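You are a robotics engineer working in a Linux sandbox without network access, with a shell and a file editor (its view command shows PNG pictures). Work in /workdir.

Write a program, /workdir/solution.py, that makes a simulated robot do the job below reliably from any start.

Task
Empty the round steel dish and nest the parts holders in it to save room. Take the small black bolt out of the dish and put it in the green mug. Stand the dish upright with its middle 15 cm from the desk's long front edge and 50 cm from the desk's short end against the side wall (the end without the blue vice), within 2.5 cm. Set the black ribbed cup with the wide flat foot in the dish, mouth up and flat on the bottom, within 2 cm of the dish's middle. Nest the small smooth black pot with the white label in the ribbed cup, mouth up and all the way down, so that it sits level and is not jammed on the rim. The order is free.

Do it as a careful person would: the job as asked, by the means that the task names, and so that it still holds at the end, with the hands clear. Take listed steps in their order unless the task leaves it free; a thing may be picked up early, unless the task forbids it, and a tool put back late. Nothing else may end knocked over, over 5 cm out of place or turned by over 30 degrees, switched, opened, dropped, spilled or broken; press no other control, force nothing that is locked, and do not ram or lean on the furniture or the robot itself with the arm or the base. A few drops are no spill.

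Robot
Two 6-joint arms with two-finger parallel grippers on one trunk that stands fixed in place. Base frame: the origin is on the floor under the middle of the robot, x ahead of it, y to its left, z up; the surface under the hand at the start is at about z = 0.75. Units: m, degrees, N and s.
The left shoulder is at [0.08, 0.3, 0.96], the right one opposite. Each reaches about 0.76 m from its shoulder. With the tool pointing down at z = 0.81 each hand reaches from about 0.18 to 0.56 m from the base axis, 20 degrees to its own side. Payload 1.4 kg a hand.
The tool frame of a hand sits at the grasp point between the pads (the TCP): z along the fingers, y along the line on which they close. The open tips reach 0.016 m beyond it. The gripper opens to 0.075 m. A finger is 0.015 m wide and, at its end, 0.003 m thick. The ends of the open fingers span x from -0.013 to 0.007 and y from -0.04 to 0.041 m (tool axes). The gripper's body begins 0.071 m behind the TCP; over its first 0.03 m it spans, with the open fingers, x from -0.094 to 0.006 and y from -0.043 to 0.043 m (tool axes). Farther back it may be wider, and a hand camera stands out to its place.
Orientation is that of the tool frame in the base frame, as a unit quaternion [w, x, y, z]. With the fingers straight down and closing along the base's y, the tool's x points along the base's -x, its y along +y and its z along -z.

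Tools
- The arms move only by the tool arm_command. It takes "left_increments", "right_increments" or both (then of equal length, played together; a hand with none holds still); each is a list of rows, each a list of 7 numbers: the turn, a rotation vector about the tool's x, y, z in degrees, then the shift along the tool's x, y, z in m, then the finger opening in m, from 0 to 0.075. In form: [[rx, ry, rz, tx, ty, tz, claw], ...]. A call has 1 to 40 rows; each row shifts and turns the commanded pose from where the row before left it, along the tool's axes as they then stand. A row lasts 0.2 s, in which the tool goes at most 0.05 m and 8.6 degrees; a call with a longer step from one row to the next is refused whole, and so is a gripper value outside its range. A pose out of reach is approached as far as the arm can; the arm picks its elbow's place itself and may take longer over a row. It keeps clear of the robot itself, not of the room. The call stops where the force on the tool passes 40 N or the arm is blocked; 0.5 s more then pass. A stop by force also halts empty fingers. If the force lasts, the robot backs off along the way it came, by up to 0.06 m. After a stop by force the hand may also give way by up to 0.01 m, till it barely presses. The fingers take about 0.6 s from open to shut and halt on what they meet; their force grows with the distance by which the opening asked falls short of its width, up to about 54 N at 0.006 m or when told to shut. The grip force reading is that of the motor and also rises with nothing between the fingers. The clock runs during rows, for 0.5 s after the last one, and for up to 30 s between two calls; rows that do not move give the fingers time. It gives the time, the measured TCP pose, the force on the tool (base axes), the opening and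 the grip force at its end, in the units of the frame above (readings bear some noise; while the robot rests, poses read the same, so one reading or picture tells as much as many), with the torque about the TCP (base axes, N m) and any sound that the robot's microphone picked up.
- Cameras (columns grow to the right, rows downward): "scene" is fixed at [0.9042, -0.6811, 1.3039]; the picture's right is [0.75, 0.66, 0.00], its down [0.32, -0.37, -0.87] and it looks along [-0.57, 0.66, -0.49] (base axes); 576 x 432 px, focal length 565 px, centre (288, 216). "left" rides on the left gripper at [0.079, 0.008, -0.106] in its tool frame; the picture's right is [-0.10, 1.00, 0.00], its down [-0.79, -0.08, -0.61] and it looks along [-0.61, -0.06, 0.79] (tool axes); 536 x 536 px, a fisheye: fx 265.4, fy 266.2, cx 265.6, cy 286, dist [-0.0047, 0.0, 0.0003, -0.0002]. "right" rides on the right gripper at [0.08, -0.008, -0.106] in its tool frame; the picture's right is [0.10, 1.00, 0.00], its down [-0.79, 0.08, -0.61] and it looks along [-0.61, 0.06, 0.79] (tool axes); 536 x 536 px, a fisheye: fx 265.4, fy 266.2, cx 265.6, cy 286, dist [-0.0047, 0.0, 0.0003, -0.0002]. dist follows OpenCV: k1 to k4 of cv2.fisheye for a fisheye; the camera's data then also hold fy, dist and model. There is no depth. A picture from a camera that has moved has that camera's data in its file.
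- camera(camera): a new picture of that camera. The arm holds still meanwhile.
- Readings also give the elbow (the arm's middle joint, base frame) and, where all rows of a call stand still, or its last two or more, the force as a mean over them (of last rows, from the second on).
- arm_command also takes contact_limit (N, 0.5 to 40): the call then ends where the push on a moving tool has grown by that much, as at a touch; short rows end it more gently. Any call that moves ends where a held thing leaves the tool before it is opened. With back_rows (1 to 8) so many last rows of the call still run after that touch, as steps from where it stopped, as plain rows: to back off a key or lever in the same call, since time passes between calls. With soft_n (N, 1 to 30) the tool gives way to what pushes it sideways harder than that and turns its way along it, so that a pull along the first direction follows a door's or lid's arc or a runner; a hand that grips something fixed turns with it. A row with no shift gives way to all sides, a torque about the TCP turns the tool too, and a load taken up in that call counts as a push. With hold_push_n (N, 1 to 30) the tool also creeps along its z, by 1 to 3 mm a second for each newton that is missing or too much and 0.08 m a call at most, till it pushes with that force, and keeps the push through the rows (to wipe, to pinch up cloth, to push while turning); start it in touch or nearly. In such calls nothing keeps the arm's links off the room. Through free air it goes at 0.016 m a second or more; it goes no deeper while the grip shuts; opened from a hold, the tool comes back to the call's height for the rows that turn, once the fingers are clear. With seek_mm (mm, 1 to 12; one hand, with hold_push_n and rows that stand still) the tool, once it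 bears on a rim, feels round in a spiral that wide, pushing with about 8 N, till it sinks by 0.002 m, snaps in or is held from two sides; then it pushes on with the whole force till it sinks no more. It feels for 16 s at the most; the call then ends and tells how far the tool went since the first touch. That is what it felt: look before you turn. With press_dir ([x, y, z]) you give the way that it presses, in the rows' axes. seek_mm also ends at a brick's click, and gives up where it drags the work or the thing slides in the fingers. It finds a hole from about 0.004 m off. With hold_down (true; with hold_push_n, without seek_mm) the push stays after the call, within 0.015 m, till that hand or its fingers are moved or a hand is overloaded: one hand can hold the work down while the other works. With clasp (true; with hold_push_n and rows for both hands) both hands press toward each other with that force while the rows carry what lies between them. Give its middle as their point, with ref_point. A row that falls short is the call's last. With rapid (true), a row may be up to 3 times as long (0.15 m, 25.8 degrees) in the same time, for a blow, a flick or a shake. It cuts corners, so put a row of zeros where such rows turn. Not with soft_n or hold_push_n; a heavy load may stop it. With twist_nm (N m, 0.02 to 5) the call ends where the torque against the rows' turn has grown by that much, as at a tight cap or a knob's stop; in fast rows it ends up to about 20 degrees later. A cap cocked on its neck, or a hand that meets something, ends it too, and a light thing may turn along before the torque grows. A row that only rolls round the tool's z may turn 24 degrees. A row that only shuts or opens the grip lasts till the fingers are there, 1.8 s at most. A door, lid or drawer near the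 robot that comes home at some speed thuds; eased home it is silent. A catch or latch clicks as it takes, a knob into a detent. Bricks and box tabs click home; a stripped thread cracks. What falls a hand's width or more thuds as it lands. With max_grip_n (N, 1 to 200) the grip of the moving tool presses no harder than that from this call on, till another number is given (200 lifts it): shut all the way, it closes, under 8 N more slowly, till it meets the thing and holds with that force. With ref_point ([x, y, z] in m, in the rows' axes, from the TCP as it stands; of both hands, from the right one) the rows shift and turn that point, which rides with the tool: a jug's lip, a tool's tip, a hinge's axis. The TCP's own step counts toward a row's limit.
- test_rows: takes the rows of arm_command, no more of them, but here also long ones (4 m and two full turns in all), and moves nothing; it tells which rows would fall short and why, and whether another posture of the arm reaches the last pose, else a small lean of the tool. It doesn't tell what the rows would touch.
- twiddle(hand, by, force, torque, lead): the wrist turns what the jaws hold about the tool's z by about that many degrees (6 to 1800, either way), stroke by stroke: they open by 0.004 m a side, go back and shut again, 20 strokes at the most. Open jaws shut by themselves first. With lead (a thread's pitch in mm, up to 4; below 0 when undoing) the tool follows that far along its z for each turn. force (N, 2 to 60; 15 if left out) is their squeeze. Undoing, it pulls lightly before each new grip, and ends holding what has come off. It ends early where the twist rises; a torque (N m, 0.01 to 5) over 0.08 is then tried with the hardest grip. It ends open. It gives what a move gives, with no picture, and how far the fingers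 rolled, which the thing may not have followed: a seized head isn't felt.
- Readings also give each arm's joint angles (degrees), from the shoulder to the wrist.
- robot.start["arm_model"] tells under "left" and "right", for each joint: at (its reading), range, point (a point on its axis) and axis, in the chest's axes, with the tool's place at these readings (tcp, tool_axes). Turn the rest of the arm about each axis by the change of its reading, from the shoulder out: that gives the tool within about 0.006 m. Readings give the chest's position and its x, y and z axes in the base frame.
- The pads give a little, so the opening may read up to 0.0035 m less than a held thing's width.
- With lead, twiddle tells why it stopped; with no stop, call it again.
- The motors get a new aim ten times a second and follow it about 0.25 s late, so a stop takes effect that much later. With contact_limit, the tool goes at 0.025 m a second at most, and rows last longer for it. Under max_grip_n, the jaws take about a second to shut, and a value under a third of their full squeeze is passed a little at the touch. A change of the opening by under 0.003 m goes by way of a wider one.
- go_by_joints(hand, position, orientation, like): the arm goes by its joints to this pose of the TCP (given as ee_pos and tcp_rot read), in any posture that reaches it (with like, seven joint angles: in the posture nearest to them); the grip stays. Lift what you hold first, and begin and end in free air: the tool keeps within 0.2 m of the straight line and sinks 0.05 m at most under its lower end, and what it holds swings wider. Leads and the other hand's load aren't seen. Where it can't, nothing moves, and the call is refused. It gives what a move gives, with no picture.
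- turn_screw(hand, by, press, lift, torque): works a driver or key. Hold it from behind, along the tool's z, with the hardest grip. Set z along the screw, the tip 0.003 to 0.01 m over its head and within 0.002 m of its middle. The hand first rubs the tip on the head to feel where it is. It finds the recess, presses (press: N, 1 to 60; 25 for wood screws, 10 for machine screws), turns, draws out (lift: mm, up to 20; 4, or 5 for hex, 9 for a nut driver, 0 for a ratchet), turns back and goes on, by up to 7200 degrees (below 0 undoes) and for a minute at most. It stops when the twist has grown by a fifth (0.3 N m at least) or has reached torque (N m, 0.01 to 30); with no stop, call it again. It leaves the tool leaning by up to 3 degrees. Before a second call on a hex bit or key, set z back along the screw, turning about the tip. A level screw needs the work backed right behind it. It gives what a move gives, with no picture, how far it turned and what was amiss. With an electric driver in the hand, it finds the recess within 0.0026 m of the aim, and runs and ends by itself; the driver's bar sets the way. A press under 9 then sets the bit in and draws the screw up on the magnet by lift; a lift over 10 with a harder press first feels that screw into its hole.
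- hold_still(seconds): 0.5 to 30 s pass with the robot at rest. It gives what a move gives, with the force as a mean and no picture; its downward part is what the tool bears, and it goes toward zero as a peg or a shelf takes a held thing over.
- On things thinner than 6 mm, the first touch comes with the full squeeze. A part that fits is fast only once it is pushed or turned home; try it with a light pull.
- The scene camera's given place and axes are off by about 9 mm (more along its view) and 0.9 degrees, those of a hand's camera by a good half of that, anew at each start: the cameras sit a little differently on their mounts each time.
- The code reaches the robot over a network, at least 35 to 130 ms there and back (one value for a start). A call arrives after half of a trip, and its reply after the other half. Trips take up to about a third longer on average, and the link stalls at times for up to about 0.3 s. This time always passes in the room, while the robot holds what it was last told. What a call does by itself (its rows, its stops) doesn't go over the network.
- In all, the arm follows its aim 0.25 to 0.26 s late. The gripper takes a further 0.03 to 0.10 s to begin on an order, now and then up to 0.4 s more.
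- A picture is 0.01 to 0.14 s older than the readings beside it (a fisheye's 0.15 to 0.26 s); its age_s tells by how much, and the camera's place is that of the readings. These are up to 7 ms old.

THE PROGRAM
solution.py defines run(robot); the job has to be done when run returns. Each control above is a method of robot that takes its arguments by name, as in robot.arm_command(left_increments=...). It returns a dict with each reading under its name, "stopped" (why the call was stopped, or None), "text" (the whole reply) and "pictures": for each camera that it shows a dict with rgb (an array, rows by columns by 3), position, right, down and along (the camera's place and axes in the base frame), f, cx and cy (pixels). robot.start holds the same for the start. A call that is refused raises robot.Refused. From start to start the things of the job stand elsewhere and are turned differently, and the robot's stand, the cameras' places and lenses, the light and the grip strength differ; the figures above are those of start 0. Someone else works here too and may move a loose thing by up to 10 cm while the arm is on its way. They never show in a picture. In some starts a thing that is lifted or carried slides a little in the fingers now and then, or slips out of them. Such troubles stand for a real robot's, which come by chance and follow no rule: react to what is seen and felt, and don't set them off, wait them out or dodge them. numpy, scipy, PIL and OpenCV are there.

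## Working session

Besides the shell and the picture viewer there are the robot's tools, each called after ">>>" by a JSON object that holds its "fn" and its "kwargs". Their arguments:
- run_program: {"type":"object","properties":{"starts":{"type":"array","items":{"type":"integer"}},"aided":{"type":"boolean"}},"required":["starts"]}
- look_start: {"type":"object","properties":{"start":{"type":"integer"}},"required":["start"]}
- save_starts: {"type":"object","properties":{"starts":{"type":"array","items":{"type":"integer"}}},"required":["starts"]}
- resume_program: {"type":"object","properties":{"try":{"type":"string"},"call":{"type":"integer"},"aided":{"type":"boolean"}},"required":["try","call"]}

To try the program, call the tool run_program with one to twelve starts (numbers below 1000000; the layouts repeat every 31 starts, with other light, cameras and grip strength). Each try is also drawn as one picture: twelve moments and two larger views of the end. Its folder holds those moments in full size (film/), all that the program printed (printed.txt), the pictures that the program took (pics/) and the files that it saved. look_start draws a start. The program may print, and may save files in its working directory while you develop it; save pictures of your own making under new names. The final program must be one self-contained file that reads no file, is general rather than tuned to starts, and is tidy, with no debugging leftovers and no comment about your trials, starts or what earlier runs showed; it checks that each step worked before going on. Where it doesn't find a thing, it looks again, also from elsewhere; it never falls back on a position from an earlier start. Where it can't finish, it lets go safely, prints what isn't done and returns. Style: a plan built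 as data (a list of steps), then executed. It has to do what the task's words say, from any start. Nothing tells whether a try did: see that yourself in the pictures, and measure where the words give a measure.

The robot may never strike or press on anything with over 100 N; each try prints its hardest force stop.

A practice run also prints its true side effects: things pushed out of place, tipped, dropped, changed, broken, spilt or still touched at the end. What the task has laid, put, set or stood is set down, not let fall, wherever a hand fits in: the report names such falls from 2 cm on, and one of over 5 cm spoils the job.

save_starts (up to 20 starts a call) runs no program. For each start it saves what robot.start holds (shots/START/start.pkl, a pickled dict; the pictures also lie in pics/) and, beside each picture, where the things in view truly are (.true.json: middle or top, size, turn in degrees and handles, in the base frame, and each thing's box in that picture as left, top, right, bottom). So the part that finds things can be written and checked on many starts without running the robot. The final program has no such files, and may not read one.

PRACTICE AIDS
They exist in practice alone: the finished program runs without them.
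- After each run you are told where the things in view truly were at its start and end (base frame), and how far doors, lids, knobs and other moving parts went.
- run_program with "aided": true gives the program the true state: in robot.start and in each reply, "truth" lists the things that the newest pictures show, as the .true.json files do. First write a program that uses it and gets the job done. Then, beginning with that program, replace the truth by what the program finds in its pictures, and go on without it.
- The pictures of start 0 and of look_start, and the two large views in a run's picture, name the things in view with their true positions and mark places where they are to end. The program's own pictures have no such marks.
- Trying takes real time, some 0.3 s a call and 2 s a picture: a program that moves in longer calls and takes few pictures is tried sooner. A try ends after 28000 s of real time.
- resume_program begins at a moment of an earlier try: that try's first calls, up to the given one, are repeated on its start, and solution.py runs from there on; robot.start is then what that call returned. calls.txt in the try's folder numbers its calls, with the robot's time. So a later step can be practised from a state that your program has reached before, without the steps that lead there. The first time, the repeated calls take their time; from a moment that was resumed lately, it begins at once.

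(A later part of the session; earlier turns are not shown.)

>>> {"fn": "run_program", "kwargs": {"starts": [195,85,196,186,188,190,192,194,171,175,177,179], "aided": true}}

```text
start 195: the program ran to its end; ended at 507 s after 387 calls; force stops 1, the hardest at 40 N; side effects: none; picture: runs/064_start195/film.png
truly, at the start (base frame, m): short five-millimetre bolt middle [0.46, -0.091, 0.767], turned -90.0 degrees; mug middle [0.48, -0.323, 0.797], turned -61.0 degrees; steel parts dish middle [0.46, -0.08, 0.771], turned -90.0 degrees; desk front strip top [0.445, -0.55, 0.75], turned -90.0 degrees; ribbed end cap middle [0.441, 0.354, 0.762], turned 137.0 degrees; small black pot middle [0.354, 0.254, 0.767], turned -93.0 degrees; medium eight-millimetre bolt middle [0.608, 0.223, 0.755], turned -80.0 degrees; cross screwdriver middle [0.615, -0.5, 0.765], turned -82.0 degrees; long eight-millimetre bolt middle [0.601, 0.513, 0.755], turned -100.0 degrees; short eight-millimetre bolt middle [0.666, 0.499, 0.755], turned -60.0 degrees; vented controller lid middle [0.659, -0.072, 0.784], turned -61.0 degrees; black controller box middle [0.666, -0.069, 0.766], turned -69.0 degrees; black controller box cord middle [0.767, 0.178, 0.764]; long six-millimetre bolt middle [0.745, 0.113, 0.754], turned 110.0 degrees; yellow bolt middle [0.615, -0.64, 0.768], turned -78.0 degrees; yellow nut middle [0.615, -0.64, 0.764], turned -78.0 degrees
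truly, at the end (base frame, m): mug middle [0.48, -0.323, 0.797], turned -61.0 degrees; steel parts dish middle [0.466, 0.1, 0.771], turned -71.0 degrees; desk front strip top [0.445, -0.55, 0.75], turned -90.0 degrees; ribbed end cap middle [0.466, 0.107, 0.776], turned 118.0 degrees; small black pot middle [0.466, 0.107, 0.785], turned -113.0 degrees; medium eight-millimetre bolt middle [0.608, 0.223, 0.755], turned -80.0 degrees; cross screwdriver middle [0.615, -0.5, 0.765], turned -82.0 degrees; long eight-millimetre bolt middle [0.601, 0.513, 0.755], turned -100.0 degrees
truly, parts that move: controller power button slides from 0 (shut) to 2 (open) mm: -0 at the start, -0 to -0 on the way, -0 at the end
nest the pot in the cup: the pot was neither seen nor felt to reach the cup's floor
All done.

start 85: the program ran to its end; ended at 481 s after 394 calls; force stops 0; side effects: none; picture: runs/064_start85/film.png
truly, at the start (base frame, m): short five-millimetre bolt middle [0.51, -0.141, 0.767], turned -90.0 degrees; mug middle [0.504, -0.457, 0.797], turned -168.0 degrees; steel parts dish middle [0.51, -0.13, 0.771], turned -90.0 degrees; desk front strip top [0.495, -0.6, 0.75], turned -90.0 degrees; ribbed end cap middle [0.569, 0.266, 0.762], turned -114.0 degrees; small black pot middle [0.466, 0.309, 0.767], turned -52.0 degrees; medium eight-millimetre bolt middle [0.658, 0.173, 0.755], turned -80.0 degrees; long eight-millimetre bolt middle [0.651, 0.463, 0.755], turned -100.0 degrees; vented controller lid middle [0.709, -0.122, 0.784], turned -61.0 degrees; short eight-millimetre bolt middle [0.716, 0.449, 0.755], turned -60.0 degrees; cross screwdriver middle [0.665, -0.55, 0.765], turned -82.0 degrees; black controller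 box middle [0.716, -0.119, 0.766], turned -69.0 degrees; chalk stub middle [0.769, 0.488, 0.755], turned -66.0 degrees
truly, at the end (base frame, m): mug middle [0.504, -0.457, 0.797], turned -169.0 degrees; steel parts dish middle [0.522, 0.052, 0.771], turned -69.0 degrees; desk front strip top [0.495, -0.6, 0.75], turned -90.0 degrees; ribbed end cap middle [0.524, 0.045, 0.776], turned -133.0 degrees; small black pot middle [0.524, 0.045, 0.785], turned -82.0 degrees
truly, parts that move: controller power button slides from 0 (shut) to 2 (open) mm: -0 at the start, -0 to -0 on the way, -0 at the end
nest the pot in the cup: the pot was neither seen nor felt to reach the cup's floor
All done.

start 196: the program ran to its end; ended at 464 s after 369 calls; force stops 0; side effects: none; picture: runs/064_start196/film.png
truly, at the start (base frame, m): short five-millimetre bolt middle [0.261, -0.46, 0.767], turned -135.0 degrees; mug middle [0.099, -0.53, 0.797], turned -49.0 degrees; steel parts dish middle [0.269, -0.453, 0.771], turned -135.0 degrees; ribbed end cap middle [0.584, -0.223, 0.762], turned 114.0 degrees; small black pot middle [0.486, -0.135, 0.767], turned -71.0 degrees; vented controller lid middle [0.415, -0.588, 0.784], turned -106.0 degrees; black controller box middle [0.422, -0.59, 0.766], turned -114.0 degrees; cross screwdriver middle [0.081, -0.859, 0.765], turned -127.0 degrees; medium spanner middle [0.113, -0.99, 0.754], turned -73.0 degrees; long six-millimetre bolt middle [0.607, -0.518, 0.754], turned 65.0 degrees
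truly, at the end (base frame, m): short five-millimetre bolt middle [0.081, -0.535, 0.76], turned 133.0 degrees; mug middle [0.099, -0.53, 0.797], turned -49.0 degrees; steel parts dish middle [0.407, -0.334, 0.771], turned -104.0 degrees; ribbed end cap middle [0.402, -0.327, 0.776], turned 105.0 degrees; small black pot middle [0.402, -0.327, 0.785], turned -100.0 degrees; vented controller lid middle [0.415, -0.588, 0.784], turned -106.0 degrees; black controller box middle [0.422, -0.59, 0.766], turned -114.0 degrees; medium eight-millimetre bolt middle [0.587, -0.343, 0.755], turned -125.0 degrees; long six-millimetre bolt middle [0.607, -0.518, 0.754], turned 65.0 degrees
truly, parts that move: controller power button slides from 0 (shut) to 2 (open) mm: -0 at the start, -0 to -0 on the way, -0 at the end
nest the pot in the cup: the pot was neither seen nor felt to reach the cup's floor
All done.

start 186: the program ran to its end; ended at 494 s after 398 calls; force stops 0; side effects: none; picture: runs/064_start186/film.png
truly, at the start (base frame, m): short five-millimetre bolt middle [0.51, -0.091, 0.767], turned -90.0 degrees; mug middle [0.502, -0.349, 0.797], turned -79.0 degrees; steel parts dish middle [0.51, -0.08, 0.771], turned -90.0 degrees; desk front strip top [0.495, -0.55, 0.75], turned -90.0 degrees; ribbed end cap middle [0.563, 0.26, 0.762], turned 111.0 degrees; small black pot middle [0.405, 0.206, 0.767], turned -80.0 degrees; cross screwdriver middle [0.665, -0.5, 0.765], turned -82.0 degrees; vented controller lid middle [0.709, -0.072, 0.784], turned -61.0 degrees; black controller box middle [0.716, -0.069, 0.766], turned -69.0 degrees
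truly, at the end (base frame, m): mug middle [0.502, -0.349, 0.797], turned -79.0 degrees; steel parts dish middle [0.522, 0.096, 0.771], turned -68.0 degrees; desk front strip top [0.495, -0.55, 0.75], turned -90.0 degrees; ribbed end cap middle [0.519, 0.092, 0.776], turned 90.0 degrees; small black pot middle [0.519, 0.092, 0.785], turned -90.0 degrees
truly, parts that move: controller power button slides from 0 (shut) to 2 (open) mm: -0 at the start, -0 to -0 on the way, -0 at the end
nest the pot in the cup: the pot was neither seen nor felt to reach the cup's floor
All done.

start 188: the program ran to its end; ended at 517 s after 404 calls; force stops 0; side effects: none; picture: runs/064_start188/film.png
truly, at the start (base frame, m): short five-millimetre bolt middle [0.51, -0.091, 0.767], turned -90.0 degrees; mug middle [0.533, -0.375, 0.797], turned 139.0 degrees; steel parts dish middle [0.51, -0.08, 0.771], turned -90.0 degrees; desk front strip top [0.495, -0.55, 0.75], turned -90.0 degrees; ribbed end cap middle [0.596, 0.266, 0.762], turned -5.0 degrees; small black pot middle [0.452, 0.251, 0.767], turned 91.0 degrees; medium eight-millimetre bolt middle [0.658, 0.223, 0.755], turned -80.0 degrees; cross screwdriver middle [0.665, -0.5, 0.765], turned -82.0 degrees; long eight-millimetre bolt middle [0.651, 0.513, 0.755], turned -100.0 degrees; short eight-millimetre bolt middle [0.716, 0.499, 0.755], turned -60.0 degrees; vented controller lid middle [0.709, -0.072, 0.784], turned -61.0 degrees; black controller box middle [0.716, -0.069, 0.766], turned -69.0 degrees; yellow bolt middle [0.665, -0.64, 0.768], turned -78.0 degrees; yellow nut middle [0.665, -0.64, 0.764], turned -78.0 degrees
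truly, at the end (base frame, m): mug middle [0.533, -0.375, 0.797], turned 140.0 degrees; steel parts dish middle [0.519, 0.104, 0.771], turned -70.0 degrees; desk front strip top [0.495, -0.55, 0.75], turned -90.0 degrees; ribbed end cap middle [0.53, 0.105, 0.776], turned -20.0 degrees; small black pot middle [0.53, 0.105, 0.785], turned 83.0 degrees
truly, parts that move: controller power button slides from 0 (shut) to 2 (open) mm: -0 at the start, -0 to -0 on the way, -0 at the end
nest the pot in the cup: the pot was neither seen nor felt to reach the cup's floor
All done.

start 190: the program ran to its end; ended at 528 s after 393 calls; force stops 0; side effects: none; picture: runs/064_start190/film.png
truly, at the start (base frame, m): short five-millimetre bolt middle [0.261, -0.39, 0.767], turned -135.0 degrees; mug middle [0.038, -0.511, 0.797], turned 95.0 degrees; steel parts dish middle [0.269, -0.382, 0.771], turned -135.0 degrees; desk front strip top [-0.074, -0.704, 0.75], turned -135.0 degrees; ribbed end cap middle [0.651, -0.089, 0.762], turned 102.0 degrees; small black pot middle [0.535, -0.028, 0.767], turned 178.0 degrees; controller power button middle [0.416, -0.472, 0.768], slid to -0.0 (shut 0.0, open 0.002); medium eight-millimetre bolt middle [0.587, -0.273, 0.755], turned -125.0 degrees; vented controller lid middle [0.415, -0.517, 0.784], turned -106.0 degrees; black controller box middle [0.422, -0.52, 0.766], turned -114.0 degrees; long six-millimetre bolt middle [0.607, -0.448, 0.754], turned 65.0 degrees; black controller box cord middle [0.668, -0.417, 0.764]; short six-millimetre bolt middle [0.63, -0.486, 0.754], turned 15.0 degrees; six-millimetre nut middle [0.668, -0.477, 0.752], turned -118.0 degrees; controller plug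 middle [0.826, -0.402, 0.88], turned -135.0 degrees
truly, at the end (base frame, m): mug middle [0.038, -0.511, 0.797], turned 95.0 degrees; steel parts dish middle [0.408, -0.261, 0.771], turned -99.0 degrees; desk front strip top [-0.074, -0.704, 0.75], turned -135.0 degrees; ribbed end cap middle [0.403, -0.264, 0.776], turned 82.0 degrees; small black pot middle [0.403, -0.264, 0.785], turned 159.0 degrees; vented controller lid middle [0.415, -0.517, 0.784], turned -106.0 degrees; black controller box middle [0.422, -0.52, 0.766], turned -114.0 degrees; medium eight-millimetre bolt middle [0.587, -0.273, 0.755], turned -125.0 degrees; long six-millimetre bolt middle [0.607, -0.448, 0.754], turned 65.0 degrees; short six-millimetre bolt middle [0.63, -0.486, 0.754], turned 15.0 degrees
truly, parts that move: controller power button slides from 0 (shut) to 2 (open) mm: -0 at the start, -0 to -0 on the way, -0 at the end
nest the pot in the cup: the pot was neither seen nor felt to reach the cup's floor
All done.

start 192: the program ran to its end; ended at 512 s after 400 calls; force stops 0; side effects: none; picture: runs/064_start192/film.png
truly, at the start (base frame, m): short five-millimetre bolt middle [0.46, -0.141, 0.767], turned -90.0 degrees; mug middle [0.505, -0.314, 0.797], turned -20.0 degrees; steel parts dish middle [0.46, -0.13, 0.771], turned -90.0 degrees; desk front strip top [0.445, -0.6, 0.75], turned -90.0 degrees; ribbed end cap middle [0.378, 0.26, 0.762], turned 174.0 degrees; small black pot middle [0.498, 0.237, 0.767], turned 117.0 degrees; vented controller lid middle [0.659, -0.122, 0.784], turned -61.0 degrees; cross screwdriver middle [0.615, -0.55, 0.765], turned -82.0 degrees; black controller box middle [0.666, -0.119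, 0.766], turned -69.0 degrees
truly, at the end (base frame, m): mug middle [0.505, -0.314, 0.797], turned -20.0 degrees; steel parts dish middle [0.472, 0.046, 0.771], turned -69.0 degrees; desk front strip top [0.445, -0.6, 0.75], turned -90.0 degrees; ribbed end cap middle [0.477, 0.04, 0.776], turned 150.0 degrees; small black pot middle [0.477, 0.04, 0.785], turned 98.0 degrees; long eight-millimetre bolt middle [0.601, 0.463, 0.755], turned -100.0 degrees; medium eight-millimetre bolt middle [0.608, 0.173, 0.755], turned -80.0 degrees
truly, parts that move: controller power button slides from 0 (shut) to 2 (open) mm: -0 at the start, -0 to -0 on the way, -0 at the end
nest the pot in the cup: the pot was neither seen nor felt to reach the cup's floor
All done.

start 194: the program ran to its end; ended at 559 s after 431 calls; force stops 0; side effects: none; picture: runs/064_start194/film.png
truly, at the start (base frame, m): short five-millimetre bolt middle [0.46, -0.091, 0.767], turned -90.0 degrees; mug middle [0.529, -0.273, 0.797], turned -141.0 degrees; steel parts dish middle [0.46, -0.08, 0.771], turned -90.0 degrees; desk front strip top [0.445, -0.55, 0.75], turned -90.0 degrees; ribbed end cap middle [0.403, 0.249, 0.762], turned 113.0 degrees; small black pot middle [0.366, 0.35, 0.767], turned -58.0 degrees; cross screwdriver middle [0.615, -0.5, 0.765], turned -82.0 degrees; vented controller lid middle [0.659, -0.072, 0.784], turned -61.0 degrees; black controller box middle [0.666, -0.069, 0.766], turned -69.0 degrees; yellow bolt middle [0.615, -0.64, 0.768], turned -78.0 degrees; yellow nut middle [0.615, -0.64, 0.764], turned -78.0 degrees
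truly, at the end (base frame, m): mug middle [0.529, -0.273, 0.797], turned -141.0 degrees; steel parts dish middle [0.475, 0.1, 0.771], turned -75.0 degrees; desk front strip top [0.445, -0.55, 0.75], turned -90.0 degrees; ribbed end cap middle [0.479, 0.1, 0.776], turned 94.0 degrees; small black pot middle [0.479, 0.1, 0.785], turned -86.0 degrees; medium eight-millimetre bolt middle [0.608, 0.223, 0.755], turned -80.0 degrees; cross screwdriver middle [0.615, -0.5, 0.765], turned -82.0 degrees; long eight-millimetre bolt middle [0.601, 0.513, 0.755], turned -100.0 degrees
truly, parts that move: controller power button slides from 0 (shut) to 2 (open) mm: -0 at the start, -0 to -0 on the way, -0 at the end
nest the pot in the cup: the pot was neither seen nor felt to reach the cup's floor
All done.

start 171: the program ran to its end; ended at 500 s after 414 calls; force stops 0; side effects: none; picture: runs/064_start171/film.png
truly, at the start (base frame, m): short five-millimetre bolt middle [0.51, -0.091, 0.767], turned -90.0 degrees; mug middle [0.523, -0.277, 0.797], turned 33.0 degrees; steel parts dish middle [0.51, -0.08, 0.771], turned -90.0 degrees; desk front strip top [0.495, -0.55, 0.75], turned -90.0 degrees; ribbed end cap middle [0.586, 0.383, 0.762], turned 5.0 degrees; small black pot middle [0.546, 0.27, 0.767], turned 146.0 degrees; cross screwdriver middle [0.665, -0.5, 0.765], turned -82.0 degrees; vented controller lid middle [0.709, -0.072, 0.784], turned -61.0 degrees; black controller box middle [0.716, -0.069, 0.766], turned -69.0 degrees; yellow bolt middle [0.665, -0.64, 0.768], turned -78.0 degrees; yellow nut middle [0.665, -0.64, 0.764], turned -78.0 degrees
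truly, at the end (base frame, m): mug middle [0.523, -0.277, 0.797], turned 34.0 degrees; steel parts dish middle [0.52, 0.098, 0.771], turned -69.0 degrees; desk front strip top [0.495, -0.55, 0.75], turned -90.0 degrees; ribbed end cap middle [0.517, 0.102, 0.776], turned -30.0 degrees; small black pot middle [0.517, 0.102, 0.785], turned 124.0 degrees
truly, parts that move: controller power button slides from 0 (shut) to 2 (open) mm: -0 at the start, -0 to -0 on the way, -0 at the end
nest the pot in the cup: the pot was neither seen nor felt to reach the cup's floor
All done.

start 175: the program ran to its end; ended at 677 s after 557 calls; force stops 0; side effects: none; picture: runs/064_start175/film.png
truly, at the start (base frame, m): short five-millimetre bolt middle [0.56, -0.091, 0.767], turned -90.0 degrees; mug middle [0.582, -0.369, 0.797], turned 24.0 degrees; steel parts dish middle [0.56, -0.08, 0.771], turned -90.0 degrees; desk front strip top [0.545, -0.55, 0.75], turned -90.0 degrees; ribbed end cap middle [0.589, 0.375, 0.762], turned -75.0 degrees; small black pot middle [0.451, 0.35, 0.767], turned -118.0 degrees; medium eight-millimetre bolt middle [0.708, 0.223, 0.755], turned -80.0 degrees; cross screwdriver middle [0.715, -0.5, 0.765], turned -82.0 degrees; long eight-millimetre bolt middle [0.701, 0.513, 0.755], turned -100.0 degrees; vented controller lid middle [0.759, -0.072, 0.784], turned -61.0 degrees; short eight-millimetre bolt middle [0.766, 0.499, 0.755], turned -60.0 degrees; black controller box middle [0.766, -0.069, 0.766], turned -69.0 degrees
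truly, at the end (base frame, m): mug middle [0.582, -0.369, 0.797], turned 24.0 degrees; steel parts dish middle [0.571, 0.1, 0.771], turned -71.0 degrees; desk front strip top [0.545, -0.55, 0.75], turned -90.0 degrees; ribbed end cap middle [0.568, 0.099, 0.776], turned -119.0 degrees; small black pot middle [0.568, 0.099, 0.785], turned -170.0 degrees
truly, parts that move: controller power button slides from 0 (shut) to 2 (open) mm: -0 at the start, -0 to -0 on the way, -0 at the end
nest the pot in the cup: the pot was neither seen nor felt to reach the cup's floor
set the ribbed cup in the dish: the cup did not come to stand where it should
All done.

start 177: the program ran to its end; ended at 480 s after 397 calls; force stops 0; side effects: none; picture: runs/064_start177/film.png
truly, at the start (base frame, m): short five-millimetre bolt middle [0.46, -0.141, 0.767], turned -90.0 degrees; mug middle [0.489, -0.408, 0.797], turned -134.0 degrees; steel parts dish middle [0.46, -0.13, 0.771], turned -90.0 degrees; desk front strip top [0.445, -0.6, 0.75], turned -90.0 degrees; ribbed end cap middle [0.52, 0.344, 0.762], turned 79.0 degrees; small black pot middle [0.398, 0.28, 0.767], turned 78.0 degrees; vented controller lid middle [0.659, -0.122, 0.784], turned -61.0 degrees; black controller box middle [0.666, -0.119, 0.766], turned -69.0 degrees; cross screwdriver middle [0.615, -0.55, 0.765], turned -82.0 degrees
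truly, at the end (base frame, m): mug middle [0.489, -0.408, 0.797], turned -134.0 degrees; steel parts dish middle [0.472, 0.047, 0.771], turned -69.0 degrees; desk front strip top [0.445, -0.6, 0.75], turned -90.0 degrees; ribbed end cap middle [0.473, 0.053, 0.776], turned 47.0 degrees; small black pot middle [0.473, 0.052, 0.785], turned 47.0 degrees; long eight-millimetre bolt middle [0.601, 0.463, 0.755], turned -100.0 degrees; medium eight-millimetre bolt middle [0.608, 0.173, 0.755], turned -80.0 degrees
truly, parts that move: controller power button slides from 0 (shut) to 2 (open) mm: -0 at the start, -0 to -0 on the way, -0 at the end
nest the pot in the cup: the pot was neither seen nor felt to reach the cup's floor
All done.

start 179: the program ran to its end; ended at 451 s after 385 calls; force stops 0; side effects: none; picture: runs/064_start179/film.png
truly, at the start (base frame, m): short five-millimetre bolt middle [0.56, -0.091, 0.767], turned -90.0 degrees; mug middle [0.478, -0.281, 0.797], turned 111.0 degrees; steel parts dish middle [0.56, -0.08, 0.771], turned -90.0 degrees; desk front strip top [0.545, -0.55, 0.75], turned -90.0 degrees; ribbed end cap middle [0.603, 0.321, 0.762], turned -143.0 degrees; small black pot middle [0.501, 0.35, 0.767], turned 141.0 degrees; medium eight-millimetre bolt middle [0.708, 0.223, 0.755], turned -80.0 degrees; cross screwdriver middle [0.715, -0.5, 0.765], turned -82.0 degrees; long eight-millimetre bolt middle [0.701, 0.513, 0.755], turned -100.0 degrees; short eight-millimetre bolt middle [0.766, 0.499, 0.755], turned -60.0 degrees; vented controller lid middle [0.759, -0.072, 0.784], turned -61.0 degrees; black controller box middle [0.766, -0.069, 0.766], turned -69.0 degrees
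truly, at the end (base frame, m): mug middle [0.478, -0.281, 0.797], turned 111.0 degrees; steel parts dish middle [0.572, 0.098, 0.771], turned -74.0 degrees; desk front strip top [0.545, -0.55, 0.75], turned -90.0 degrees; ribbed end cap middle [0.579, 0.105, 0.776], turned -175.0 degrees; small black pot middle [0.579, 0.105, 0.785], turned 108.0 degrees
truly, parts that move: controller power button slides from 0 (shut) to 2 (open) mm: -0 at the start, -0 to -0 on the way, -0 at the end
nest the pot in the cup: the pot was neither seen nor felt to reach the cup's floor
All done.
```

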